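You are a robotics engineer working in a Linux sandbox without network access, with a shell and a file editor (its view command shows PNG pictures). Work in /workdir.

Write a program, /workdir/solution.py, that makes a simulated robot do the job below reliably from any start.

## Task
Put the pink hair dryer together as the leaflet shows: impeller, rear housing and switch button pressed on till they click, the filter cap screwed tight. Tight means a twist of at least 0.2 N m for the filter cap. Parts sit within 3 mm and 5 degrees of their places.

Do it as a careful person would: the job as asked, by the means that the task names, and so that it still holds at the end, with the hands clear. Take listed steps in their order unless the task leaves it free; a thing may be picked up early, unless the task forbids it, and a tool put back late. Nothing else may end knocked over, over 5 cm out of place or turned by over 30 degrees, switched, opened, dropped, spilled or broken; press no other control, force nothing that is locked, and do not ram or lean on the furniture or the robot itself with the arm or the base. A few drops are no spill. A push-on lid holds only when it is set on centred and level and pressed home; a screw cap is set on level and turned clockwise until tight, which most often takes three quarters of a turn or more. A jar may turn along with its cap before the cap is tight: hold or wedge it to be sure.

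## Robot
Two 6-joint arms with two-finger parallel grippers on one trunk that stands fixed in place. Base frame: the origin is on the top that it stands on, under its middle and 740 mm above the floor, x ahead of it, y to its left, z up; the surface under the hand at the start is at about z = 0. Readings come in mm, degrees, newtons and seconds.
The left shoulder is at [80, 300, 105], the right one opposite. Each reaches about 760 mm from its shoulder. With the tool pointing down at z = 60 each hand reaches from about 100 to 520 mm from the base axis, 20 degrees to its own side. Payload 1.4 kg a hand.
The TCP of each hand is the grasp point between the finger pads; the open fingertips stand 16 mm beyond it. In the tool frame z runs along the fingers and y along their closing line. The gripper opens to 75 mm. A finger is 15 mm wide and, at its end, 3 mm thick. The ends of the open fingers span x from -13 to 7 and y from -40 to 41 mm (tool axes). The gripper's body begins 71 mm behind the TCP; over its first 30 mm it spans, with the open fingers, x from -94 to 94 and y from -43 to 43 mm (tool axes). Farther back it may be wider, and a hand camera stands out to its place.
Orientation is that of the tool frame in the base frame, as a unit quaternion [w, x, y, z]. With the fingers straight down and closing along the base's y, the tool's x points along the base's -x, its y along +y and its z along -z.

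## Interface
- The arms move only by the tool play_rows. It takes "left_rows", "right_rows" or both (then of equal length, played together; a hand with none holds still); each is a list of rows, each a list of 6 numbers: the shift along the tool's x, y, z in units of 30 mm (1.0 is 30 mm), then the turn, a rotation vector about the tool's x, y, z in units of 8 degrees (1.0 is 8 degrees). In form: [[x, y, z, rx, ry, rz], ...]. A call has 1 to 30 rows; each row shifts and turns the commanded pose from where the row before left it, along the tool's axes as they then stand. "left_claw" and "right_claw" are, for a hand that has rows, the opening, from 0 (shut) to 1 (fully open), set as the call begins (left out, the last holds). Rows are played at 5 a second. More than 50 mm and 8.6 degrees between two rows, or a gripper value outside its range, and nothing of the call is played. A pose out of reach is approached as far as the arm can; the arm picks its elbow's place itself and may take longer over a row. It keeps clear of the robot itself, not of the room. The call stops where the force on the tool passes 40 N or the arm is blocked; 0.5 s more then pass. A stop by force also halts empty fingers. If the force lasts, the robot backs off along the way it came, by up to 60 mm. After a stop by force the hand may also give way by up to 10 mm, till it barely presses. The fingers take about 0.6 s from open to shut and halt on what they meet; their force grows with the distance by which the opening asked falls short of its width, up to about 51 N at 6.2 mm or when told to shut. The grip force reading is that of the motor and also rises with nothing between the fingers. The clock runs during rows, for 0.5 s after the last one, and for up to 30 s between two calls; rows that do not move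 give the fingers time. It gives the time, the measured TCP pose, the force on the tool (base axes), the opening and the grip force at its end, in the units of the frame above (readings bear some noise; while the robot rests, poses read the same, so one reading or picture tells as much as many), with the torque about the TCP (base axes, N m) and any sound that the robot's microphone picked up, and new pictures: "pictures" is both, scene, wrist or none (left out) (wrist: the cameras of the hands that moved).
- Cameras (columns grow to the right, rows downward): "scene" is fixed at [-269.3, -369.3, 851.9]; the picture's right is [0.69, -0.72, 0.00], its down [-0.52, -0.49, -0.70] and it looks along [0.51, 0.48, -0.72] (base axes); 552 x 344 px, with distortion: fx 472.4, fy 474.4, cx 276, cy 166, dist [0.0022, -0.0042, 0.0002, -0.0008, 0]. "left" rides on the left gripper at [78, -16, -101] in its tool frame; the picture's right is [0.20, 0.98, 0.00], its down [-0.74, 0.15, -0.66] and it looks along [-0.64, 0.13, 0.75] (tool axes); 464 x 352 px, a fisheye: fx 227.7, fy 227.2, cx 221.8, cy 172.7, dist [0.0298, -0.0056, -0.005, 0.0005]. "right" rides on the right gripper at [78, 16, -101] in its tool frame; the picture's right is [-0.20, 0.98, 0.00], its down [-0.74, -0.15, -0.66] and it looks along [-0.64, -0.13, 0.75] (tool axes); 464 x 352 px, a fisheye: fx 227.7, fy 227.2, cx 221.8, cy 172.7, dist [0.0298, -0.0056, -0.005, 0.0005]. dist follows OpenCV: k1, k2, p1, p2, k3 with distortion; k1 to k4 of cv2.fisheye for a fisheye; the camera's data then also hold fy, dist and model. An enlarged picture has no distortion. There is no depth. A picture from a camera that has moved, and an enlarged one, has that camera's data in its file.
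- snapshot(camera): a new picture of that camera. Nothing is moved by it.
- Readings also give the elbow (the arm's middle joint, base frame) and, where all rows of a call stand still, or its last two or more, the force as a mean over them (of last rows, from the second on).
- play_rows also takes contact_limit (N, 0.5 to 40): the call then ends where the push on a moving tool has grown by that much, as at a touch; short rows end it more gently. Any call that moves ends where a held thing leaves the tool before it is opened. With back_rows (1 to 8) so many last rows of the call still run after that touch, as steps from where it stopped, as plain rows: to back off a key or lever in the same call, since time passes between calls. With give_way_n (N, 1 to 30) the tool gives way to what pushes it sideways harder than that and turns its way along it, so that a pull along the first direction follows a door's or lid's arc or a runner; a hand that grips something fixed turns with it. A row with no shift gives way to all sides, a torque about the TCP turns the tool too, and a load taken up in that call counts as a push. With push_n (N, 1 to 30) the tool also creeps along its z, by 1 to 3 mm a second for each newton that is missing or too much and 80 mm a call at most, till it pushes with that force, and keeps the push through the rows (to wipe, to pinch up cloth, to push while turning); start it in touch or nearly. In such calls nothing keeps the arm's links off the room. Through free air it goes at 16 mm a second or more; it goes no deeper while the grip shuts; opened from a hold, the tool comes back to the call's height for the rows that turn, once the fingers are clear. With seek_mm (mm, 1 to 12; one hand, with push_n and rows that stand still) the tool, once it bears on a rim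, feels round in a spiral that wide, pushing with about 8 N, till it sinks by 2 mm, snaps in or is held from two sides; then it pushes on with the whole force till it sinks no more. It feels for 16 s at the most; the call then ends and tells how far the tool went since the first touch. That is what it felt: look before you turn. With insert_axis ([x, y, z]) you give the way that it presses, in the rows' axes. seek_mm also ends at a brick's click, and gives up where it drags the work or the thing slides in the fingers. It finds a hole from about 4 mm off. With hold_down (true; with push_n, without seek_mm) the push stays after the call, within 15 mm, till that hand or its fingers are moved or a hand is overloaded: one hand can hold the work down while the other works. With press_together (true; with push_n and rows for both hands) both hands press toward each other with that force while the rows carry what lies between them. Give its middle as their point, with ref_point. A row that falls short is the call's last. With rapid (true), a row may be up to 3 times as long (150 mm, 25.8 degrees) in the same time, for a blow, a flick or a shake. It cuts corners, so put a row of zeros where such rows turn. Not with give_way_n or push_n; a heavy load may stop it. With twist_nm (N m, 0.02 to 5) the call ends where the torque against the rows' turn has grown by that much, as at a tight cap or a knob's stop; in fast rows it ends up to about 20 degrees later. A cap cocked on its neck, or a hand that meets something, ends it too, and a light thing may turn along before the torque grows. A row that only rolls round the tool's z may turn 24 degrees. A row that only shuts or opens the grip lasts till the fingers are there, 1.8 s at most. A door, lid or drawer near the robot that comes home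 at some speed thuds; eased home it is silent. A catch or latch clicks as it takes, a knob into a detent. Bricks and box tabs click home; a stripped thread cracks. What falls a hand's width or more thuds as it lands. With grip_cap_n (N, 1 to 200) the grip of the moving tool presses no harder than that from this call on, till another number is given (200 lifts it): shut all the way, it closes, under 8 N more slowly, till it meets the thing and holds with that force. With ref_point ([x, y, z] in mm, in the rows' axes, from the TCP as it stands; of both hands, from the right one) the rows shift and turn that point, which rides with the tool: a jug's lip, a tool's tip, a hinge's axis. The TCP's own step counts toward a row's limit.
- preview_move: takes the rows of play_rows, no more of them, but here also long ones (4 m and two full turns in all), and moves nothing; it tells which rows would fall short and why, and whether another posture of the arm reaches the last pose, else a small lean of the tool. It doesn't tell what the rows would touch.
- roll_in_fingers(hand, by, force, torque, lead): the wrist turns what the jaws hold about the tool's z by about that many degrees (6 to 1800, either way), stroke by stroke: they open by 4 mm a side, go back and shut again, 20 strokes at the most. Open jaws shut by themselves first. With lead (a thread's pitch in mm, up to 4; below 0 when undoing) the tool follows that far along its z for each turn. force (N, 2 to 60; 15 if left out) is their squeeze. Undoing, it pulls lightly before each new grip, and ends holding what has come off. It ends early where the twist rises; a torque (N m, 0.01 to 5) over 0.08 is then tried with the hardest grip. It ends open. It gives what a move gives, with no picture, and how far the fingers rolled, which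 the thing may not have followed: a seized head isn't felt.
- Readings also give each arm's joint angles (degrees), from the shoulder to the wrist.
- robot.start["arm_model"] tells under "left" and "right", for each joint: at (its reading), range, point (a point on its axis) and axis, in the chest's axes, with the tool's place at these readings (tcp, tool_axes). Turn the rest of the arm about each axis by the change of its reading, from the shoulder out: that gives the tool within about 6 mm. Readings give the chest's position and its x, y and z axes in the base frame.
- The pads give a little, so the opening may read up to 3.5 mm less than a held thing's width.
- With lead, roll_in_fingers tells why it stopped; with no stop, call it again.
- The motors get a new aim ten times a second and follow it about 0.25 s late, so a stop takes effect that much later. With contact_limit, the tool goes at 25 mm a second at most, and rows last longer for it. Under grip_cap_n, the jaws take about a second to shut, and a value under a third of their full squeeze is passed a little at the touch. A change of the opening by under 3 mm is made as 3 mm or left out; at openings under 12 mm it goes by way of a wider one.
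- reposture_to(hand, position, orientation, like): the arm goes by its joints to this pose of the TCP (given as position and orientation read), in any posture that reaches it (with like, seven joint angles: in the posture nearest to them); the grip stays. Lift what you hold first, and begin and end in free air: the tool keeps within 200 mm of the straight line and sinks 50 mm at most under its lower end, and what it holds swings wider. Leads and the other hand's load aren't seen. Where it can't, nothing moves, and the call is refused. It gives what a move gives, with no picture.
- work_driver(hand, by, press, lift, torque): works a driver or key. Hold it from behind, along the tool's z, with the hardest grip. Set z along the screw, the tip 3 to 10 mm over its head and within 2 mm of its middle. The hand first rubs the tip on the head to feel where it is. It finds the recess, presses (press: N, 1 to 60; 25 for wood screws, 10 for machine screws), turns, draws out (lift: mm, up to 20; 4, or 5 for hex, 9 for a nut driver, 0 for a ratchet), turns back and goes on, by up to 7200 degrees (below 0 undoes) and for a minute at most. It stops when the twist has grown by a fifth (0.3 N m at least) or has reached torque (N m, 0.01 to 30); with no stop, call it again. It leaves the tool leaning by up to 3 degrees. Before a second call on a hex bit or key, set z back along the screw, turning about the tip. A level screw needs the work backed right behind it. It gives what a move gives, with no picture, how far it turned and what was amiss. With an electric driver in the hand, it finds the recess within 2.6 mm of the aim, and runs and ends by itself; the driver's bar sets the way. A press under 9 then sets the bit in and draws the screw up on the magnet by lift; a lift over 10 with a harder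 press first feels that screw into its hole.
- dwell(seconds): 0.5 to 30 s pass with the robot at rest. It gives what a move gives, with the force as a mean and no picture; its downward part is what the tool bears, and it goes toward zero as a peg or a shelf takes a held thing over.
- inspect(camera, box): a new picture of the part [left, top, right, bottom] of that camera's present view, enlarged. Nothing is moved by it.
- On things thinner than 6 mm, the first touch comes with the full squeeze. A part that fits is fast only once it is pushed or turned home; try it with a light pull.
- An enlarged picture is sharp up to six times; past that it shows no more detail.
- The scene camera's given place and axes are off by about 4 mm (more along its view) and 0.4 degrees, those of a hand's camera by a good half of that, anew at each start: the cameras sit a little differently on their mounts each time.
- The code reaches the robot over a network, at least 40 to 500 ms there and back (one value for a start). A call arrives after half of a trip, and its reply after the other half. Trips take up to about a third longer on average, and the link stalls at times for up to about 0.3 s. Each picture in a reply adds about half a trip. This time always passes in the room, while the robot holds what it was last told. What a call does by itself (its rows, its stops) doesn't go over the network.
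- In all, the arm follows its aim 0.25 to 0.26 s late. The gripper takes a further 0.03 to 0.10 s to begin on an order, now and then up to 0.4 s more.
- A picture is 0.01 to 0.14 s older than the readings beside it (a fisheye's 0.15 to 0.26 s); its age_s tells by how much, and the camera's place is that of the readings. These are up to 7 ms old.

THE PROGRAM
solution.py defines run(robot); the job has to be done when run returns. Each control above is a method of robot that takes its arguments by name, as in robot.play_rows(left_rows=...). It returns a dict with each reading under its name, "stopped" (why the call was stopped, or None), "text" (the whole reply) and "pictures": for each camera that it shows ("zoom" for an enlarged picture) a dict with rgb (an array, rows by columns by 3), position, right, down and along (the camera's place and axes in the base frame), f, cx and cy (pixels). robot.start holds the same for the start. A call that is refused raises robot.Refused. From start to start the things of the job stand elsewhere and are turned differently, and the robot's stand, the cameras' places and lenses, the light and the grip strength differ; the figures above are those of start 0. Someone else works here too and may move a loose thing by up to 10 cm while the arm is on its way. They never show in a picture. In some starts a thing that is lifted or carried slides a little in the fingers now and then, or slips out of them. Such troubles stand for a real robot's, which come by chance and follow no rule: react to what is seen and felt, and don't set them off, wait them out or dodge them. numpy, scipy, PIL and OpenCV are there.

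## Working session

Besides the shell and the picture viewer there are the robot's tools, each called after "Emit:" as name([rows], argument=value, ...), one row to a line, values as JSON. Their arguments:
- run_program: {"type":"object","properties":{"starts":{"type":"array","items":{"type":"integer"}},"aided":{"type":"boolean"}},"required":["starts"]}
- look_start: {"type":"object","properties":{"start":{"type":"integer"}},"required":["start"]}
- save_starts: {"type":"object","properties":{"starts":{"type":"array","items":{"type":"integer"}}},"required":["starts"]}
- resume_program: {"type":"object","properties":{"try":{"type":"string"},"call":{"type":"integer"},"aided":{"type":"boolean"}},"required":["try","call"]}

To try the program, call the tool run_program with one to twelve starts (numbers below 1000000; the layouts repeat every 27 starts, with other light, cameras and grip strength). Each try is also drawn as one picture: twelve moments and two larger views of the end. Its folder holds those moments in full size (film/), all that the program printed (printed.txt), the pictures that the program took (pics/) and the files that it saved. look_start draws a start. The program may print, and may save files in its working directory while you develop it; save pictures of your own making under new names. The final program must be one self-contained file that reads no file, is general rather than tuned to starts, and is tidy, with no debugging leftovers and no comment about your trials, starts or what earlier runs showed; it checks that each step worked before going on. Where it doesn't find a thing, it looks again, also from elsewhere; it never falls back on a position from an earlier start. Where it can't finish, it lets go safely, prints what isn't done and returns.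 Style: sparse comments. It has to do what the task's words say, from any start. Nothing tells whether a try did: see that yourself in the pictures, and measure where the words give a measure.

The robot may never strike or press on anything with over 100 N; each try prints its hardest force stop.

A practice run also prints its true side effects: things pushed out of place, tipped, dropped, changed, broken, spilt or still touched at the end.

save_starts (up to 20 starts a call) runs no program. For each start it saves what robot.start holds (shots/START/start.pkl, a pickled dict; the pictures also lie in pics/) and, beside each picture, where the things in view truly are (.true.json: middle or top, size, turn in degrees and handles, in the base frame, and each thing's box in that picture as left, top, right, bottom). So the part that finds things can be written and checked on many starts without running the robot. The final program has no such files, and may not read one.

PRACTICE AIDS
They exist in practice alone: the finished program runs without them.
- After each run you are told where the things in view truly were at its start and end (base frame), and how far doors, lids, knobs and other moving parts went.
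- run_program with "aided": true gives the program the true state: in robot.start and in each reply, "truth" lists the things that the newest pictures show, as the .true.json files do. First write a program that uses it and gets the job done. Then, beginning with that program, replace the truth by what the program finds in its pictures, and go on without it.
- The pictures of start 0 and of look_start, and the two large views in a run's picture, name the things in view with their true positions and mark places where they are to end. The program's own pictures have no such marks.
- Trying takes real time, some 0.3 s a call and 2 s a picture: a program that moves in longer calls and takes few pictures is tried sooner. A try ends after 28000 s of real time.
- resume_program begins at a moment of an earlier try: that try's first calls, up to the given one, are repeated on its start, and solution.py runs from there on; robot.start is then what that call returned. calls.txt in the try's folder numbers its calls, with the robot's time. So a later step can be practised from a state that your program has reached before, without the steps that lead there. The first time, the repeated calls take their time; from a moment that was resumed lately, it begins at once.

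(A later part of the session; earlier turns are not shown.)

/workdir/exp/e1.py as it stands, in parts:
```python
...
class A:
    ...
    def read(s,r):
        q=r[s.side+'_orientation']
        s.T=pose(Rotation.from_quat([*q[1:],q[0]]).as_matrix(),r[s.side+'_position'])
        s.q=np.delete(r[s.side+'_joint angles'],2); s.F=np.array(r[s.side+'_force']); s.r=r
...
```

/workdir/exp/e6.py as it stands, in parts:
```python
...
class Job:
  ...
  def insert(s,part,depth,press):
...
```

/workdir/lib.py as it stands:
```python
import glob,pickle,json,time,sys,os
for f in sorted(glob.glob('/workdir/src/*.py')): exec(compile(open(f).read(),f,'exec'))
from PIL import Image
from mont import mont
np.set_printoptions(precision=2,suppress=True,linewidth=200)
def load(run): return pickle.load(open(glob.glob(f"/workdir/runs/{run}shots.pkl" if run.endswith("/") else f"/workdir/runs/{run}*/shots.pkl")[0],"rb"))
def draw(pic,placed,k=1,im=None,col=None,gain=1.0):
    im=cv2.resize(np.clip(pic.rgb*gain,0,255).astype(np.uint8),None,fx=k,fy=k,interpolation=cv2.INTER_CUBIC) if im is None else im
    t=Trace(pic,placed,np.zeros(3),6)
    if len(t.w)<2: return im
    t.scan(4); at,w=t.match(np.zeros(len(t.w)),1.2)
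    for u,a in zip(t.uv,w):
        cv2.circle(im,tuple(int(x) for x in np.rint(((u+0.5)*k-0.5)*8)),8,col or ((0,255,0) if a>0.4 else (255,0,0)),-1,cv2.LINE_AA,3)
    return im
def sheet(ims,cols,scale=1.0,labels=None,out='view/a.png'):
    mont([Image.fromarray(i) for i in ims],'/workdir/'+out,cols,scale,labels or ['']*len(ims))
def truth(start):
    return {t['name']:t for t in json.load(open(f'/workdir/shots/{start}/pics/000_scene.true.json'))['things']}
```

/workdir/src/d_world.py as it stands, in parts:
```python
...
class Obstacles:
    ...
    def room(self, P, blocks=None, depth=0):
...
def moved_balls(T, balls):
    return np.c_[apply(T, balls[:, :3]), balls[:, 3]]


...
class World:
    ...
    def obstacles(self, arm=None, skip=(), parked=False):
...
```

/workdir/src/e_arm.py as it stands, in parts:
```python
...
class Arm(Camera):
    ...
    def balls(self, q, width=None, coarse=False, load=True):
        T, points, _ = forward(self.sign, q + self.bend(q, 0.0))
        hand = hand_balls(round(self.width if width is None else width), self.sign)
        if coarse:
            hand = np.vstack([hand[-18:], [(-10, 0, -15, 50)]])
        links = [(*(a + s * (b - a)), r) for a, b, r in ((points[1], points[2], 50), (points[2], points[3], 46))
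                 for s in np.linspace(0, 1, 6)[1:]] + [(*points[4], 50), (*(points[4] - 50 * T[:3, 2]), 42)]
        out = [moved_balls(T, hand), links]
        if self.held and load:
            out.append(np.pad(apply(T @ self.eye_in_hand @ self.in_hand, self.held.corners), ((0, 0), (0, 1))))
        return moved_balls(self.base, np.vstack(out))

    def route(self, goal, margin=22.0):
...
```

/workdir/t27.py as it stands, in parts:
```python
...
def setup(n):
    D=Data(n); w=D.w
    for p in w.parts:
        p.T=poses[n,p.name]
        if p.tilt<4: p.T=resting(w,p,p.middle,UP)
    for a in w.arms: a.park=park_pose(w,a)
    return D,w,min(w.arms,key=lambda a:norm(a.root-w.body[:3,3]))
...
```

```bash
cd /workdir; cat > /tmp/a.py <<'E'
import sys; sys.path.insert(0,'/workdir')
from t27 import *
D,w,main=setup(2)
a=w.arms[0]; b=a.balls(a.park); r=w.obstacles().room(b[:,:3])-b[:,3]
for k in np.argsort(r)[:4]: print(k,len(b),b[k],r[k])
E
python /tmp/a.py; cat exp/e6.py
```

```text
126 138 [ 61.87 299.32 154.63  50.  ] -25.365289193148953
127 138 [ 44.94 305.44 204.27  50.  ] 24.26942161370212
128 138 [ 28.   311.56 253.9   50.  ] 73.9041324205532
129 138 [ 11.07 317.67 303.54  50.  ] 123.68102093664518
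def grasp_on(part,T,az,lean):
    R=tool_axes(az,lean); return T@pose(R,UP*part.grip-R@PAD)
def extras(r): return {k:v for k,v in r.items() if not k.startswith(('left','right','chest')) and k not in('text','truth','pictures','time_s') and v}
def run(robot):
    try: Job(robot).main()
    finally: save()
class Job:
  def __init__(s,robot):
    s.robot=robot; s.w=w=true_world(robot,robot.start['truth'])
    arms=[Arm(robot,x,w) for x in('left','right')]
    arms.sort(key=lambda a:norm(a.root-w.body[:3,3])); s.a,s.o=arms
  def film(s,tag,z=110,r=70,p=None):
    p=s.w.body[:3,3]+UP*z if p is None else p
    pic=s.o.zoom(p,r); keep(pic,'H '+tag)
  def tr(s,part):
    r=s.robot.snapshot(camera=s.a.side)
    for t in r['truth']:
        if t['name']==part.name: return 'TRUE',np.array(t['centre'])-UP*part.height/2-s.w.home(part,0)[:3,3],t['tilt']
  def fit_loose(s,a,part):
    pic=a.zoom(part.middle,math.hypot(part.radius,part.height/2)+14); pic.blockers=[b for b in pic.blockers if b[0] is not part.shape]
    f=Fit([pic],[(part.shape,part.T)],part.T[:3,3],spread([4,4,0.8],[0.5,0.5,3]))
    part.T=f.M@part.T; log(' loose',round(float(f.score),2),untwist(f.M,part.T[:3,3])*[1,1,1,57,57,57]); keep(pic,'loose '+part.name,part=part.name,T=part.T.copy())
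    if f.score<0.4:
        t=[t for t in s.robot.snapshot(camera=a.side)['truth']+s.robot.snapshot(camera='scene')['truth'] if t['name']==part.name][0]
        part.T=pose(rot_z(t['yaw']),vec(*t['centre'])-UP*part.height/2); a.move(shifted(a.tool,40*UP)); raise Trouble('moved')
  def fit_held(s,a,pic,prior):
    part=a.held; b=pic.blockers; pic.blockers=[x for x in b if x[0] is not part.shape]
    piv=apply(part.T,UP*part.grip)
    f=Fit([pic],[(part.shape,part.T)],piv,prior); pic.blockers=b
    a.in_hand=inv(a.camera)@f.M@part.T; a.note_held()
    return round(float(f.score),2),int(f.count),untwist(f.M,piv)*[1,1,1,57,57,57]
  def pick(s,part,lean0=25):
    a,w=s.a,s.w; op=min(75,part.width+26); best=None
    things=w.obstacles(a)
    for lean in(lean0,lean0+5,lean0+10,lean0+15,lean0+20):
        for d in(0,-20,20,-40,40,-60,60,-80,80,-100,100):
            az=azimuth(a,part.middle)+d; G=grasp_on(part,pose(None,part.T[:3,3]),az,lean); q=a.joints_for(G); qh=a.joints_for(shifted(G,60*UP))
            if slack(q)>4 and slack(qh)>4 and things.clearance(a.balls(q,op))>0.5 and things.clearance(a.balls(qh,op))>8: best=az,lean;break
        if best: break
    log('PICK',part.name,best); az,lean=best
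    G=lambda:grasp_on(part,pose(None,part.T[:3,3]),az,lean)
    a.travel(a.joints_for(shifted(G(),60*UP)),**{a.side+'_claw':op/75}); a.sight(); s.fit_loose(a,part)
    a.move(shifted(G(),(part.height-part.grip+16)*UP)); s.fit_loose(a,part)
    a.move(G(),step=5)
    for k in range(3):
        e=a.tool[:3,3]-G()[:3,3]
        if norm(e)<1.2: break
        a.move(G())
    log(' at grasp',e)
    a.claw(0,part.squeeze,rows=9); log(' closed',a.width,a.reply[a.side+'_finger_force'],a.force)
    assert a.width>5
    a.held=part; part.state='held'; a.in_hand=inv(a.camera)@part.T
    a.move(shifted(a.tool,30*UP),step=6)
    pic=a.zoom(part.middle,math.hypot(part.radius,part.height/2)+10)
    log(' held',s.fit_held(a,pic,spread(2,2.5)),'w',a.width,'in tool',apply(inv(a.tool),apply(part.T,UP*part.grip)),(inv(a.tool)@part.T)[:3,2]); keep(pic,'held '+part.name,part=part.name,T=part.T.copy())
  def look(s,tag,prior=spread(0.7,1.0)):
    a,w=s.a,s.w; part=a.held or s.part
    m=w.home(part,part.mouth)[:3,3]
    c=(m+part.middle)/2 if part.radius<20 else (m+part.middle)/2-UP*5
    pic=a.zoom(c,max(part.radius+22,norm(m-part.middle)/2+part.height/2+12))
    f=a.register([pic],w.dryer()); h=s.fit_held(a,pic,prior) if a.held else None
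    log('  ',tag,'reg',f and round(float(f.score),2),'held',h,'->',*s.err(),'F',a.force); keep(pic,tag,part=part.name,T=part.T.copy())
  def err(s):
    part=s.a.held or s.part
    return part.T[:3,3]-s.w.home(part,0)[:3,3],np.degrees(part.T[:2,2])
  def target(s,z):
    a=s.a; part=a.held
    R=swing(part.T[:3,2],UP)@part.T[:3,:3]
    return pose(R,s.w.home(part,z)[:3,3])@inv(part.T)@a.tool
  def insert(s,part,depth,press):
    a,w=s.a,s.w; s.part=part
    top=max([82]+[p.seat+p.height for p in w.parts if p.state=='home']) if part.name!='switch button' else 68
    T=s.target(top+22); az=math.degrees(math.atan2(-T[1,0],-T[0,0])); c=w.home(part)[:3,3]; things=w.obstacles(a)
    for d in(0,-20,20,-40,40,-60,60):
        T2=twist(np.r_[0,0,0,0,0,math.radians(azimuth(a,c)+d-az)],c)@T; q=a.joints_for(T2)
        if slack(q)>3 and things.clearance(a.balls(a.joints_for(shifted(T2,-(top+22-part.mouth-2)*UP)))[:-len(part_balls(part))])>2: break
    log('INSERT',part.name,d,slack(q))
    a.travel(q); s.o.travel(s.watch); s.o.sight(); a.sight(); s.look('hover',spread(1.5,2))
    if top>part.mouth+5:
        a.move(s.target(top+3),step=5); s.look('top')
    a.move(s.target(part.mouth+3),step=5); s.look('near')
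    for k in range(6):
        e,t=s.err()
        if norm(e[:2])<0.6 and norm(t)<0.8: break
        a.move(s.target(part.mouth+3))
    s.look('aligned %d'%k); s.film('aligned',part.mouth,p=w.home(part,part.mouth)[:3,3],r=55)
    for trial in range(4):
        a.follow(a.straight(s.target(max(depth,part.mouth-8)),step=2),free=False,rest=2); log('  down',*s.err(),a.force,extras(a.reply)); s.look('down')
        if s.err()[0][2]<max(depth,part.mouth-8)+2.5 or s.err()[0][2]<part.mouth-2: break
        s.film('blocked',p=w.home(part,part.mouth)[:3,3],r=55)
        a.move(s.target(part.mouth+2.5),step=3); s.look('back')
    if depth<part.mouth-8:
        a.follow(a.straight(s.target(depth),step=3),free=False,rest=2); log('  deep',*s.err(),a.force,extras(a.reply)); s.look('deep')
    log('  ',s.tr(part))
    if press:
        q0=a.q.copy(); aim=a.aim.copy(); pt=part.T[:3,3].copy()
        lead=a.lead_for(-UP,pt)
        for F in(5,10,15,20,25,30):
            st=a.send([aim+lead*f for f in np.linspace(F-5,F,4)[1:]]+[aim+lead*F]*2); log('  press',F,a.force,a.q-q0,a.width,extras(a.reply),s.tr(part))
            if st or 'click' in a.reply['text']: break
        s.film('pressed',p=w.home(part,part.mouth)[:3,3],r=55)
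        if not st: a.send([aim+lead*f for f in np.linspace(F,0,6)[1:]]+[aim])
    a.held=None; part.state='loose'
    a.claw(min(75,part.width+(12 if part.name=='heater core' else 20)),rows=6); log('  open',extras(a.reply),s.tr(part))
    a.move(shifted(a.tool,45*UP),step=6); log('  left',extras(a.reply),s.tr(part)); part.T=w.home(part); part.state='home'
    keep(a.zoom(w.home(part,part.mouth)[:3,3],55),'done '+part.name); s.film('done',p=w.home(part,part.mouth)[:3,3],r=55); s.o.travel(s.rest)
  def main(s):
    a,o,w=s.a,s.o,s.w
    for b in(a,o):
        b.follow(joint_line(b.sign,b.q,vec(b.q[0],-30,85,65,90,0),28,6.5)); b.sight()
    c=w.body[:3,3]; az=azimuth(o,c); d=unit(np.r_[(c-o.root)[:2],0])
    s.rest=o.q.copy(); s.watch=o.joints_for(tool_on(c-d*200+UP*170,az,35))
    for name,depth,press in PLAN:
        part=w.part(name)
        for k in range(3):
            try: s.pick(part); break
            except Trouble as e: log('TROUBLE',e)
        s.insert(part,depth,press)
PLAN=[('mica liner',41,0),('heater core',24,0),('dryer motor',72,0),('dryer impeller',112,1),('rear housing',74,1),('lint filter',141,0),('switch button',61,1)]
```

```bash
cd /workdir; cat exp/e9.py exp/e10.py
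```

```text
def run(robot):
    try: Cap3(robot).main()
    finally: save()
class Cap3(Cap):
  def main(s):
    a,o,w=s.a,s.o,s.w; part=s.part=w.part('filter cap'); c=w.body[:3,3]=w.body[:3,3]+vec(0.5,-0.5,0)
    for p in w.parts: p.T=w.home(p); p.state='home'
    part.T=w.home(part,139)
    a.sight(); a.move(shifted(a.tool,45*UP)); a.sight()
    az=azimuth(a,c)+30
    a.travel(a.joints_for(shifted(grasp_on(part,part.T,az,35),75*UP))); a.sight()
    o.sight(); H=tool_on(c+UP*100,azimuth(o,c)-60,80)
    o.travel(o.joints_for(tool_on(c+UP*160-170*H[:3,2]*[1,1,0],azimuth(o,c)-30,45))); o.sight()
    o.travel(o.joints_for(shifted(H,-75*H[:3,2]))); keep(o.sight(),'pre'); pic=o.zoom(c+UP*100,70); f=o.register([pic],w.dryer()); keep(pic,'pre zoom'); log('reg',f and f.score)
    o.move(shifted(H,-40*H[:3,2])); pic=o.zoom(c+UP*100,70); f=o.register([pic],w.dryer()); keep(pic,'near zoom'); log('reg',f and f.score)
    o.move(H,step=5); o.move(H); log('at hold',o.tool[:3,3]-H[:3,3],o.force,extras(o.reply),s.tr(part))
    o.claw(0,40,rows=9); log('hold',o.width,o.force,s.tr(part))
    o.send([o.q+o.lead_for(0*UP,c,0.2*UP)]*2); log('braced',s.tr(part))
    spin=lambda T,d:twist(np.r_[0,0,0,0,0,math.radians(d)],c)@T
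    done=False
    for stroke in range(5):
        G=grasp_on(part,part.T,az+15,35)
        if stroke==0:
            a.move(shifted(G,30*UP)); log('above',a.tool[:3,3]-G[:3,3],extras(a.reply))
        else: a.follow([a.joints_for(spin(G,-30+5*(i+1))) for i in range(6)])
        pic=a.zoom(c+UP*135,55); f=a.register([pic],w.dryer()); keep(pic,'turner')
        a.move(G,step=5); a.move(G); log('at cap',a.tool[:3,3]-G[:3,3],a.force,extras(a.reply),a.reply['text'][:0])
        A,B=a.balls(a.q),o.balls(o.q); log('gap',(cdist(A[:,:3],B[:,:3])-A[:,3:]-B[:,3]).min())
        a.claw(0,40,rows=9); log('grip',a.width,a.force,s.tr(part)); T0=a.tool
        for k in range(5):
            a.follow([a.joints_for(spin(T0,-6*k-2*(i+1)),a.way) for i in range(3)],free=False,rest=2)
            lag=np.degrees(rotvec(a.tool[:3,:3]@spin(T0,-6*k-6)[:3,:3].T)); t=s.tr(part); o.take(a.reply)
            log('turn',stroke,k,'twist',s.tw(),'lag',lag,'F',a.force,'o',o.force,o.reply['left_wrist_torque'],'w',a.width,extras(a.reply),t,'rel',(t[1][2]-t[0][2])%360)
            if abs(s.tw())>0.95 or 'heard' in a.reply: done=True; break
        a.send([a.aim+(a.q-a.aim)*(i+1)/3 for i in range(3)]); log('eased',a.force,s.tw(),s.tr(part))
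        a.claw(75,rows=5); log('open',extras(a.reply),s.tr(part))
        if done: break
    o.send([o.q]*2); o.claw(75,rows=5); log('let go',extras(o.reply),s.tr(part))
    keep(Picture(s.robot.inspect(camera='scene',box=[180,60,400,260])['pictures']['zoom']),'scene')
    a.move(shifted(a.tool,50*UP)); o.move(shifted(H,-75*H[:3,2])); log('end',s.tr(part))
def run(robot):
    try: survey(robot)
    finally: save()
def survey(robot):
    w=true_world(robot,robot.start['truth'])
    arms=[Arm(robot,x,w) for x in('left','right')]; sc=Camera(robot,'scene',w)
    qs=lambda:[a.q.copy() for a in arms]
    keep(sc.picture([0,0,552,344]),'scene0',qs=qs())
    for a in arms: a.follow(joint_line(a.sign,a.q,vec(a.q[0],-20,85,84,90,0),28,6.5))
    keep(sc.picture([0,0,552,344]),'scene1',qs=qs())
    tr={}
    for c in('left','right','scene'):
        for t in robot.snapshot(camera=c)['truth']: tr[t['name']]=t
    for x in(-170,170):
        keep(sc.zoom(apply(w.board,vec(x,0,20)),230),'tile scene',qs=qs())
    for a in arms:
        keep(a.zoom(apply(a.tool,vec(0,0,0)),52),'fingers '+a.side,tool=a.tool,width=a.width)
        keep(a.picture(a.WIDE),'raw '+a.side,qs=qs())
    c=w.board[:3,3]
    for a in arms:
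      for q1 in(45,10):
        q=a.q.copy(); q[0]=q1; a.travel(q)
        pic=a.sight(); keep(pic,'wide '+a.side,qs=qs(),score=pic.fit and pic.fit.score)
        for t in robot.snapshot(camera=a.side)['truth']: tr[t['name']]=t
    for t in robot.snapshot(camera='scene')['truth']: tr[t['name']]=t
    SHOTS[0]['truth']=tr
    for p in w.parts:
        if p.name in tr: p.T=pose(None,vec(*tr[p.name]['centre'])-UP*p.height/2)
    for p in w.parts:
        if p.name not in tr: continue
        m=vec(*tr[p.name]['centre']); r=math.hypot(p.radius,p.height/2)+22
        for a in arms+[sc]:
            v=a.view_of(m,r-22,[p.shape])
            if v>0.3: keep(a.zoom(m,r),'part %s %s'%(a.name,p.name),qs=qs(),truth=tr[p.name],view=v)
    rest=qs()
    for p in w.parts:
        if p.name in tr and tr[p.name]['tilt']>2:
            m=vec(*tr[p.name]['centre']); r=math.hypot(p.radius,p.height/2)+22
            a=min(arms,key=lambda a:abs(norm(a.root-m)-400)); eyes=[]
            for k in range(2):
                q=a.viewpoint(m,avoid=eyes)
                if q is None: break
                a.travel(q); pic=a.sight(); eyes.append(pic.eye); keep(pic,'near wide '+a.side,qs=qs(),score=pic.fit and pic.fit.score)
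                keep(a.zoom(m,r),'near %s %s'%(a.name,p.name),qs=qs(),truth=tr[p.name])
            a.travel(rest[arms.index(a)])
```

```bash
cd /workdir; python - <<'E'
import re
s=open('src/e_arm.py').read()
old=s[s.index("        if coarse:\n            hand = np.vstack"):s.index("        out = [moved_balls(T, hand), links]")]
new='''        links = [(*(a + s * (b - a)), r) for a, b, r in ((points[1], points[2], 50), (points[2], points[3], 46))
                 for s in (0.2, 0.4, 0.6, 0.8, 1)] + [(*points[4], 50), (*(points[4] - 50 * T[:3, 2]), 42)]
        if coarse:
            hand = np.vstack([hand[-18:], [(-10, 0, -15, 50)]])
        else:
            links = links[2:]
'''
s=s.replace(old,new); open('src/e_arm.py','w').write(s)
E
(timeout 500 python -u t27.py 0 1 2 3 4 5 > /tmp/p0.txt 2>&1 &) ; timeout 500 python -u t27.py 6 7 8 9 10 11 > /tmp/p1.txt 2>&1; cat /tmp/p0.txt /tmp/p1.txt
```

```text
0 left [(array([ 36., -40.]), 53), (array([ 63., -40.]), 53)]
   core [7.6: l h54 l55 wl37 c2.3 -> T0 [ 200. -100.] l h54 l55 wl55 c1.2] DIRECT 0.0 l h54 l25 wl25 c0.1 entry c0.0 3.9
   filt [5.8: r h17 l30 wl9 c1.6 -> T0 [  40. -120.] r h17 l30 wl30 c0.1] DIRECT 0.1 l h17 l25 wl25 c0.1 entry c0.0 11.6
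   butt DIRECT 2.9 l h13 l25 wl25 c0.1 entry c2.8 0.3
1 right [(array([ 61., -40.]), 53), (array([ 31., -40.]), 53)]
   cap [4.7: r h14 l35 wl21 c0.5 -> T0 [-180.  100.] r h14 l35 wl35 c0.1] DIRECT 0.1 r h14 l25 wl25 c0.1 entry c0.0 4.8
   butt [6.4: r h13 l0 wl0 c0.0 -> T0 [-200.   40.] r h13 l0 wl0 c0.0](direct 6.8) DIRECT 2.4 r h13 l25 wl25 c0.0 entry c2.4 12.3
2 left [(array([ 20., -40.]), 53), (array([ 52., -40.]), 53)]
   filt [6.8: l h12 l10 wl10 c2.5 -> T0 [ 180. -120.] l h12 l10 wl10 c0.0] DIRECT 0.0 l h17 l25 wl25 c0.0 entry c0.0 9.3
3 left [(array([ 22., -40.]), 41), (array([ 52., -40.]), 53)]
   impe [4.7: l h22 l40 wl5 c0.4 -> T0 [-160.  -80.] l h22 l40 wl40 c0.2] DIRECT 0.0 l h22 l25 wl25 c0.0 entry c0.0 9.1
   cap [5.6: l h14 l45 wl45 c1.0 -> T0 [-20. 100.] l h14 l45 wl45 c0.6] DIRECT 0.1 l h14 l25 wl25 c0.1 entry c0.0 4.9
   butt [18.6: r h5 l-130 wl50 c0.9 -> T90 [-153.  -84.] r h5 l-125 wl35 c1.9] [9.6: r h13 l55 wl35 c1.9 -> T0 [-160.  -80.] r h13 l55 wl55 c1.2] DIRECT 2.5 l h13 l20 wl20 c0.0 entry c2.0 64.1
4 right [(array([ 54., -40.]), 53), (array([ 36., -40.]), 53)]
   line [10.2: r h54 l-50 wl41 c2.5 -> T0 [-340.    0.] r h54 l-50 wl50 c3.6] DIRECT 0.1 r h54 l25 wl25 c0.2 entry c0.0 7.6
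   butt DIRECT 2.6 r h13 l25 wl25 c0.7 entry c2.2 0.3
5 left [(array([ 18., -40.]), 53), (array([ 59., -40.]), 53)]
   impe [5.4: l h22 l45 wl12 c0.8 -> T0 [-220. -120.] l h22 l45 wl45 c0.5] DIRECT 0.0 l h22 l25 wl25 c0.1 entry c0.0 4.7
   hous [5.2: l h73 l25 wl8 c0.6 -> T0 [100.  80.] l h73 l25 wl25 c0.0] DIRECT 0.5 l h73 l30 wl30 c0.1 entry c0.0 3.1
   filt [4.2: l h17 l0 wl0 c0.1 -> T0 [240. -40.] l h17 l0 wl0 c0.0] DIRECT 0.1 l h17 l25 wl25 c0.1 entry c0.0 13.2
6 left [(array([ 21., -40.]), 53), (array([ 55., -40.]), 53)]
   impe [12.2: l h22 l65 wl52 c3.2 -> T0 [-200. -120.] l h22 l55 wl55 c1.5] DIRECT 0.1 l h22 l25 wl25 c0.2 entry c0.0 4.9
   cap [4.5: r h14 l-20 wl2 c0.4 -> T0 [320.   0.] r h14 l-20 wl20 c0.0] DIRECT 0.1 l h14 l25 wl25 c0.1 entry c0.0 8.1
7 right [(array([ 60., -40.]), 53), (array([ 30., -40.]), 53)]
   core [12.7: l h26 l-90 wl15 c1.4 -> T90 [-193.   30.] l h26 l-90 wl0 c0.0] [7.0: l h26 l-35 wl55 c1.3 -> T0 [-320.   40.] l h26 l-35 wl35 c1.4] DIRECT 0.1 r h54 l25 wl25 c0.1 entry c0.0 37.3
   butt [7.5: r h13 l-5 wl5 c1.0 -> T0 [-200.   40.] r h13 l-5 wl5 c0.0](direct 5.4) DIRECT 2.6 r h13 l25 wl25 c0.0 entry c2.6 12.4
8 right [(array([ 57., -40.]), 53), (array([ 33., -40.]), 53)]
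   moto [5.4: r h27 l-10 wl16 c1.2 -> T0 [-220.  -80.] r h27 l-10 wl10 c0.1] DIRECT 0.1 r h27 l25 wl25 c0.2 entry c0.0 5.0
   butt DIRECT 4.0 r h13 l40 wl40 c1.5 entry c1.6 0.4
9 right [(array([ 50., -40.]), 53), (array([ 34., -40.]), 53)]
   butt [7.8: r h13 l-5 wl5 c1.2 -> T0 [-220.  -60.] r h13 l-5 wl5 c0.0](direct 4.5) DIRECT 2.5 r h13 l25 wl25 c0.1 entry c2.5 11.3
10 left [(array([  6., -40.]), 53), (array([ 52., -40.]), 53)]
   filt [12.9: l h17 l75 wl44 c0.8 -> T90 [-216.  -33.] l h17 l75 wl15 c0.9] [7.3: r h17 l-40 wl50 c1.3 -> T0 [-240. -120.] r h17 l-40 wl40 c1.9] DIRECT 0.0 l h17 l25 wl25 c0.1 entry c0.0 69.3
   butt DIRECT 2.8 l h13 l20 wl20 c0.3 entry c2.2 0.3
11 left [(array([ 20., -40.]), 53), (array([ 58., -40.]), 53)]
   line [9.3: l h54 l-45 wl47 c2.6 -> T0 [-240. -280.] l h54 l-45 wl45 c2.6] DIRECT 0.1 l h54 l25 wl25 c0.1 entry c0.0 4.3
   filt [4.3: r h17 l-5 wl23 c0.2 -> T0 [200.  80.] r h17 l-5 wl5 c0.1] DIRECT 0.0 l h17 l25 wl25 c0.0 entry c0.0 13.0
   butt [6.6: l h13 l0 wl0 c1.0 -> T0 [240. -60.] l h13 l0 wl0 c0.0] DIRECT 1.6 l h13 l40 wl40 c0.2 entry c0.0 7.0
```

```bash
cd /workdir; grep -A22 -E "INSERT (dryer imp|rear|switch)" runs/009_start12/log.txt | grep -E "INSERT|down|deep|press|open|left|aligned" | cut -c1-230 | sed 's/array//g'; cat exp/e7.py | head -40; grep -E "^turn|hold|eased|open" runs/013_start12/log.txt | cut -c1-110
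```

```text
INSERT dryer impeller 0 28.477176241906932
   aligned 5 reg 0.6 held (0.53, 94, ([ 0.02, -0.03, -0.07,  0.02,  0.  ,  0.05])) -> [ -0.59   0.36 122.37] [ 0.19 -0.03] F [-0.5  0.1 -0.5]
  down [ -0.15  -0.05 113.09] [-0.13 -0.08] [2.13 1.57 1.58] {}
   down reg 0.54 held (0.57, 94, ([ 0.02,  0.06, -0.01, -0.18,  0.28, -0.06])) -> [ -1.09  -0.04 112.94] [0.2  0.03] F [2.13 1.57 1.58]
  press 5 [1.33 1.17 5.5 ] [-0.05 -0.04  0.51 -0.16 -0.13 -0.09] 16.8 {} ('TRUE', ([ -1.47,   1.48, 110.  ]), 2)
  press 10 [0.91 0.68 9.09] [-0.05  0.01  0.65 -0.16 -0.13 -0.09] 16.8 {} ('TRUE', ([ -1.47,   1.48, 109.  ]), 2)
  press 15 [ 1.13  1.58 14.92] [-0.05 -0.04  0.93  0.06 -0.23 -0.09] 16.8 {} ('TRUE', ([ -1.47,   0.48, 109.  ]), 2)
  press 20 [ 1.01  1.38 18.77] [ 0.04 -0.01  1.43  0.03 -0.22 -0.09] 16.8 {} ('TRUE', ([ -1.47,   0.48, 109.  ]), 2)
  press 25 [ 1.92  1.04 22.52] [ 0.01  0.61  1.68 -0.03 -0.41 -0.1 ] 16.8 {'heard': 'snap'} ('TRUE', ([ -1.47,   1.48, 108.  ]), 2)
  press 30 [ 2.86  1.54 27.12] [ 0.04  0.71  1.7  -0.   -0.42 -0.09] 16.8 {} ('TRUE', ([ -1.47,   1.48, 108.  ]), 1)
  open {} ('TRUE', ([ -0.47,   1.48, 108.  ]), 0)
  left {} ('TRUE', ([ -0.47,   1.48, 108.  ]), 0)
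INSERT rear housing 0 10.662639098828834
   aligned 5 reg 0.59 held (0.68, 217, ([-0.03, -0.04,  0.02,  0.01, -0.01, -0.  ])) -> [ 0.75 -0.02 86.32] [-0.09  0.07] F [1.7 1.5 0.7]
  down [ 0.62  0.03 76.08] [-0.4  -0.21] [2.22 1.86 1.39] {}
   down reg 0.59 held (0.7, 209, ([-0.02,  0.06, -0.02, -0.04, -0.05, -0.  ])) -> [ 0.67  0.23 76.16] [-0.44 -0.13] F [2.22 1.86 1.39]
  press 5 [2.4  1.78 5.19] [-0.01 -0.01  0.82 -0.48 -0.09  0.1 ] 51.0 {} ('TRUE', ([-1.47, -0.52, 74.  ]), 1)
  press 10 [1.71 1.54 8.14] [ 0.    0.    0.96 -0.44 -0.1   0.1 ] 51.0 {} ('TRUE', ([-1.47, -0.52, 73.  ]), 1)
  press 15 [ 1.58  1.26 12.53] [ 0.06  0.08  1.12 -0.16 -0.18  0.09] 51.0 {} ('TRUE', ([-1.47, -0.52, 73.  ]), 1)
  press 20 [ 2.37  1.28 18.07] [ 0.04  0.08  1.51 -0.28 -0.27  0.09] 51.0 {'heard': 'snap'} ('TRUE', ([-2.47, -0.52, 72.  ]), 1)
  press 25 [ 2.92  1.38 21.85] [ 0.09  0.62  1.8  -0.25 -0.3   0.1 ] 51.0 {} ('TRUE', ([-2.47, -0.52, 72.  ]), 1)
  press 30 [ 2.85  1.62 25.54] [ 0.08  0.81  1.85 -0.16 -0.39  0.1 ] 51.0 {} ('TRUE', ([-2.47, -0.52, 72.  ]), 1)
  open {} ('TRUE', ([-0.47, -0.52, 72.  ]), 0)
  left {} ('TRUE', ([-0.47, -0.52, 72.  ]), 0)
INSERT switch button 20 39.003902649216464
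   aligned 5 reg 0.36 held (0.91, 91, ([-0.17, -0.07,  0.15, -0.06, -0.06,  0.  ])) -> [-0.83 -0.28 70.63] [-0.01  0.21] F [-1.7 -2.2 -1.7]
  down [ 0.23  0.63 62.08] [-0.06  0.13] [-0.14 -0.02  2.23] {}
   down reg 0.36 held (0.78, 89, ([-0.13, -0.09,  0.06, -0.08,  0.11, -0.  ])) -> [-0.3  -0.23 62.24] [0.08 0.33] F [-0.14 -0.02  2.23]
  press 5 [-0.26 -0.19  8.6 ] [-0.04  0.09  0.1   0.   -0.03  0.01] 16.7 {} ('TRUE', ([-0.92,  1.29, 61.  ]), 1)
  press 10 [ 0.28 -0.37 15.78] [-0.05 -0.    0.42 -0.18 -0.02  0.01] 16.7 {} ('TRUE', ([-0.92,  1.29, 61.  ]), 1)
  press 15 [-0.99 -1.44 19.13] [ 0.04  0.15  0.5  -0.03 -0.02  0.  ] 16.7 {} ('TRUE', ([-0.92,  1.29, 61.  ]), 1)
  press 20 [ 0.61 -0.23 23.82] [-0.06  0.79  1.02  0.12  0.08  0.01] 16.7 {'heard': 'snap'} ('TRUE', ([-0.92,  0.29, 60.  ]), 1)
  press 25 [ 1.04 -0.3  27.27] [-0.05  0.93  1.07  0.14  0.08  0.01] 16.7 {} ('TRUE', ([-0.92,  0.29, 60.  ]), 1)
  press 30 [-1.23 -0.64 31.79] [-0.04  1.01  1.17  0.16  0.07  0.01] 16.7 {} ('TRUE', ([-0.92,  0.29, 60.  ]), 1)
  open {} ('TRUE', ([-0.92,  1.29, 60.  ]), 0)
  left {} ('TRUE', ([-0.92,  1.29, 60.  ]), 0)
def run(robot):
    try: Cap(robot).main()
    finally: save()
class Cap(Job):
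  def __init__(s,robot):
    s.robot=robot
    st=dict(robot.start); pics={}
    for c in('left','right','scene'):
        r=robot.snapshot(camera=c); pics[c]=r['pictures'][c]
    st['pictures']=pics; robot.start=st
    s.w=w=true_world(robot,r['truth'])
    arms=[Arm(robot,x,w) for x in('left','right')]
    arms.sort(key=lambda a:norm(a.root-w.body[:3,3])); s.a,s.o=arms
    for p in w.parts:
        if p.name!='filter cap': p.T=w.home(p); p.state='home'
  def tr(s,part):
    r=s.robot.snapshot(camera=s.a.side)
    return [(t['name'][:6],t['centre'],t['yaw'],t['tilt']) for t in r['truth'] if t['name'] in('filter cap','rear housing','dryer body')]
  def tw(s):
    a=s.a; r=a.reply; c=s.w.body[:3,3]
    return round(r[a.side+'_wrist_torque'][2]+cross(a.tool[:3,3]-c,np.array(r[a.side+'_force']))[2]/1000,2)
  def main(s):
    a,w=s.a,s.w; part=s.part=w.part('filter cap'); c=w.body[:3,3]
    a.sight()
    for d,l in((30,30),(-30,35)):
        a.travel(a.joints_for(tool_on(c+UP*220,azimuth(a,c)+d,l))); a.sight()
    for k in range(3):
        try: s.pick(part,25); break
        except Trouble as e: log('TROUBLE',e)
    T=s.target(175); az=math.degrees(math.atan2(-T[1,0],-T[0,0]))
    spin=lambda T,d:twist(np.r_[0,0,0,0,0,math.radians(d)],c)@T
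    log('slack',[(d,round(slack(a.joints_for(spin(shifted(T,-36*UP),azimuth(a,c)+d-az))))) for d in range(-90,91,15)])
    a.travel(a.joints_for(spin(T,azimuth(a,c)+40-az))); a.sight(); s.look('hover',spread(1.5,2))
    a.move(s.target(155),step=4); s.look('near')
    a.move(s.target(151),step=2)
    for k in range(6):
        e,t=s.err()
        if norm(e[:2])<0.6 and norm(t)<0.8: break
        a.move(s.target(151))
    s.look('aligned')
at hold [-0.1   0.64 -1.44] [ 3.8 -1.5 -0.8] {} [('rear h', [344.0, -105.0, 124.0], -31.0, 0), ('filter', [344
hold 66.1 [ 3.27 -1.41 -0.15] [('rear h', [344.0, -105.0, 124.0], -31.0, 0), ('filter', [344.0, -105.0, 162.0]
turn 0 0 twist 0.11 lag [ 0.12 -0.05  0.69] F [2.26 1.62 1.99] o [ 0.63 -0.6   0.14] [-0.02, -0.05, -0.12] w 5
turn 0 1 twist 0.09 lag [ 0.07 -0.02  0.49] F [-1.29 -1.6  -0.33] o [ 0.88 -0.79 -0.07] [-0.01, -0.01, -0.09] 
turn 0 2 twist 0.11 lag [-0.04  0.12 -0.06] F [-1.03 -2.62 -0.1 ] o [ 0.88 -0.52  0.46] [-0.03, -0.04, -0.08] 
turn 0 3 twist 0.11 lag [-0.1   0.12  0.04] F [-0.94 -2.63  0.06] o [0.29 0.05 0.38] [-0.13, 0.07, -0.09] w 58
turn 0 4 twist 0.1 lag [-0.01  0.15  0.16] F [-1.31 -2.27  0.02] o [ 1.02 -0.04 -0.12] [-0.02, 0.02, -0.1] w 5
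eased [-0.9 -1.   0.4] 0.03 [('rear h', [344.0, -105.0, 124.0], -31.0, 0), ('filter', [344.0, -105.0, 162.0], 
open {} [('rear h', [344.0, -105.0, 124.0], -31.0, 0), ('filter', [344.0, -105.0, 162.0], -121.0, 0), ('dryer 
turn 1 0 twist 0.09 lag [0.34 0.02 0.38] F [1.72 1.12 2.27] o [ 1.37 -0.03  0.36] [-0.02, -0.01, -0.05] w 58.7
turn 1 1 twist 0.14 lag [ 0.36 -0.05 -0.08] F [-0.69 -2.34 -0.21] o [-0.53  0.7  -0.15] [-0.05, -0.16, -0.06] 
turn 1 2 twist 0.13 lag [0.38 0.03 0.12] F [-1.19 -2.51  0.1 ] o [-0.04  1.18 -0.02] [-0.01, -0.14, -0.01] w 5
turn 1 3 twist 0.15 lag [0.26 0.23 0.39] F [-1.55 -2.68 -0.02] o [ 0.51  1.55 -0.29] [-0.03, -0.08, -0.13] w 5
turn 1 4 twist 0.21 lag [0.16 0.14 0.51] F [-0.71 -2.97  0.02] o [ 0.12  1.52 -0.32] [-0.07, -0.23, -0.16] w 5
eased [ 0.1 -0.6 -0.4] 0.08 [('rear h', [344.0, -105.0, 124.0], -31.0, 0), ('filter', [344.0, -105.0, 162.0], 
open {} [('rear h', [344.0, -105.0, 124.0], -31.0, 0), ('filter', [344.0, -105.0, 162.0], -151.0, 0), ('dryer 
turn 2 0 twist 0.21 lag [0.07 0.05 1.06] F [2.25 0.12 1.96] o [-0.22  1.52 -0.26] [-0.04, -0.21, -0.19] w 58.1
turn 2 1 twist 0.36 lag [-0.09  0.16  1.22] F [-0.17 -3.35  0.33] o [ 0.02  2.14 -0.39] [-0.08, -0.22, -0.25] 
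turn 2 2 twist 0.43 lag [ 0.01 -0.02  1.62] F [ 0.22 -3.37 -0.14] o [-0.35  1.19  0.03] [-0.09, -0.24, -0.35] 
turn 2 3 twist 0.71 lag [-0.09 -0.08  2.62] F [ 0.26 -4.66  0.16] o [ 0.13  3.02 -0.14] [-0.1, -0.33, -0.46] w
turn 2 4 twist 1.07 lag [-1.15 -0.35  5.41] F [ 0.73 -4.36 -0.23] o [ 0.62  1.8  -0.09] [-0.01, -0.13, -0.77] 
eased [2.  0.1 0.1] 0.31 [('rear h', [344.0, -102.0, 125.0], -34.0, 1), ('filter', [343.0, -101.0, 162.0], -17
open {} [('rear h', [344.0, -103.0, 125.0], -34.0, 1), ('filter', [344.0, -102.0, 162.0], -174.0, 1), ('dryer 
```

```bash
cd /workdir; cat t13.py | head -40; sed -n 40,70p exp/e7.py; cat sh.py mont.py; df -h /workdir | tail -1
```

```text
from lib import *
class R: pass
def fake(n):
    r=R(); r.start=pickle.load(open(f'shots/{n}/start.pkl','rb')); tr=truth(n); w=World(); b=tr['dryer board']; w.set_board(pose(rot_z(b['yaw']),vec(*b['centre'][:2],0)))
    arms=[Arm(r,s,w) for s in('left','right')]; arms.sort(key=lambda a:norm(a.root-w.body[:3,3]))
    return w,arms,tr
def tool_on(p,az,lean):
    R=tool_axes(az,lean); return pose(R,p-R@PAD)
def azimuth(arm,p): return math.degrees(math.atan2(p[1]-arm.root[1],p[0]-arm.root[0]))
if __name__=='__main__':
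  for n in range(14):
    w,arms,tr=fake(n); c=w.body[:3,3]; things=w.obstacles(); txt=''
    for turner,holder in(arms,arms[::-1]):
        Ts=[]
        for lean in(25,35):
            for d in range(-75,76,15):
                qs=[turner.joints_for(tool_on(c+UP*153,azimuth(turner,c)+d+e,lean)) for e in(-15,15)]
                if min(map(slack,qs))>4: Ts.append((lean,d,np.vstack([turner.balls(q,62) for q in qs])))
        for sgn in(1,-1):
            best=(-99,)
            for lean in(60,70,80,90):
              for z in(88,100):
                for d in range(-180,180,10):
                    q=holder.joints_for(tool_on(c+UP*z,azimuth(holder,c)+d,lean*sgn))
                    if slack(q)<4: continue
                    B=holder.balls(q,75)
                    if things.clearance(B[B[:,3]>1])<3: continue
                    for tl,td,A in Ts:
                        g=(cdist(A[:,:3],B[:,:3])-A[:,3:]-B[:,3]).min()
                        if g>best[0]: best=(round(g),lean*sgn,z,d,tl,td)
            txt+=f' {best}'
    print(n,[int(norm((a.root-c)[:2])) for a in arms],tr['dryer board']['yaw'],'hyaw',(tr.get('rear housing',{'yaw':0})['yaw']-tr['dryer board']['yaw'])%360,txt)
    s.look('aligned')
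    for z in(146,142,138,134):
        a.follow(a.straight(s.target(z),step=2),free=False,rest=2); log('down',z,*s.err(),a.force,extras(a.reply),s.tr(part))
    s.look('down')
    total=0
    for stroke in range(8):
        T0=a.tool; z=T0[2,3]; n=4 if stroke==0 else 5
        for k in range(n):
            path=[a.joints_for(spin(T0,-20*k-4*(i+1)),a.way) for i in range(5)]
            a.follow(path,free=False,push=a.lead_for(-3*UP,part.T[:3,3]),rest=2)
            lag=np.degrees(rotvec(a.tool[:3,:3]@spin(T0,-20*k-20)[:3,:3].T))
            log('turn',stroke,k,'twist',s.tw(),'lag',lag,'F',a.force,'w',a.width,a.reply[a.side+'_finger_force'],'dz',round(a.tool[2,3]-z,1),extras(a.reply),s.tr(part))
            if abs(s.tw())>0.6: break
        s.look('turned')
        tight=abs(s.tw())>0.6
        a.send([a.q+0]*3); held=a.in_hand; a.held=None
        a.claw(75,rows=5); log('open',s.tr(part))
        if tight: break
        T=a.tool; az=math.degrees(math.atan2(-T[1,0],-T[0,0])); d=azimuth(a,c)+50-az
        a.follow([a.joints_for(spin(T,d*(i+1)/16)) for i in range(16)]); a.sight()
        a.move(grasp_on(part,pose(None,part.T[:3,3]*[0,0,1]+c*[1,1,0]),azimuth(a,c)+50,25))
        a.claw(0,25,rows=9); a.held=part; part.T=pose(None,part.T[:3,3]*[0,0,1]+c*[1,1,0]); a.in_hand=inv(a.camera)@part.T; log('regrip',a.width,a.force,s.tr(part))
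    a.move(shifted(a.tool,40*UP)); keep(a.zoom(c+UP*140,55),'done'); log(s.tr(part))
import sys,pickle
from PIL import Image
from mont import mont
def show(run,sel,cols=4,scale=0.85,out='view/a.png'):
    import glob
    S=pickle.load(open(glob.glob(f'runs/{run}*/shots.pkl')[0],'rb'))
    idx=[i for i,s in enumerate(S) if sel(i,s['tag'])]
    mont([Image.fromarray(S[i]['rgb']) for i in idx],out,cols,scale,[f"{i} {S[i]['tag']} f{S[i]['f']:.0f}" for i in idx])
if __name__=='__main__':
    show(sys.argv[1],eval('lambda i,t:'+sys.argv[2]),int(sys.argv[3]),float(sys.argv[4]))
import sys
from PIL import Image, ImageDraw
def mont(files,out,cols=2,scale=1.0,labels=None):
    ims=[Image.open(f).convert('RGB') if isinstance(f,str) else f for f in files]
    ims=[i.resize((int(i.width*scale),int(i.height*scale)),Image.LANCZOS) for i in ims]
    w=max(i.width for i in ims);h=max(i.height for i in ims)
    rows=(len(ims)+cols-1)//cols
    M=Image.new('RGB',(w*cols,h*rows))
    d=ImageDraw.Draw(M)
    for k,i in enumerate(ims):
        M.paste(i,((k%cols)*w,(k//cols)*h))
        t=labels[k] if labels else (files[k][-28:] if isinstance(files[k],str) else '')
        d.text(((k%cols)*w+2,(k//cols)*h+2),t,fill=(255,255,0))
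    M.save(out)
if __name__=='__main__':
    mont(sys.argv[4:],sys.argv[1],int(sys.argv[2]),float(sys.argv[3]))
/dev/vda        252G  1.9G   80G   3% /
```

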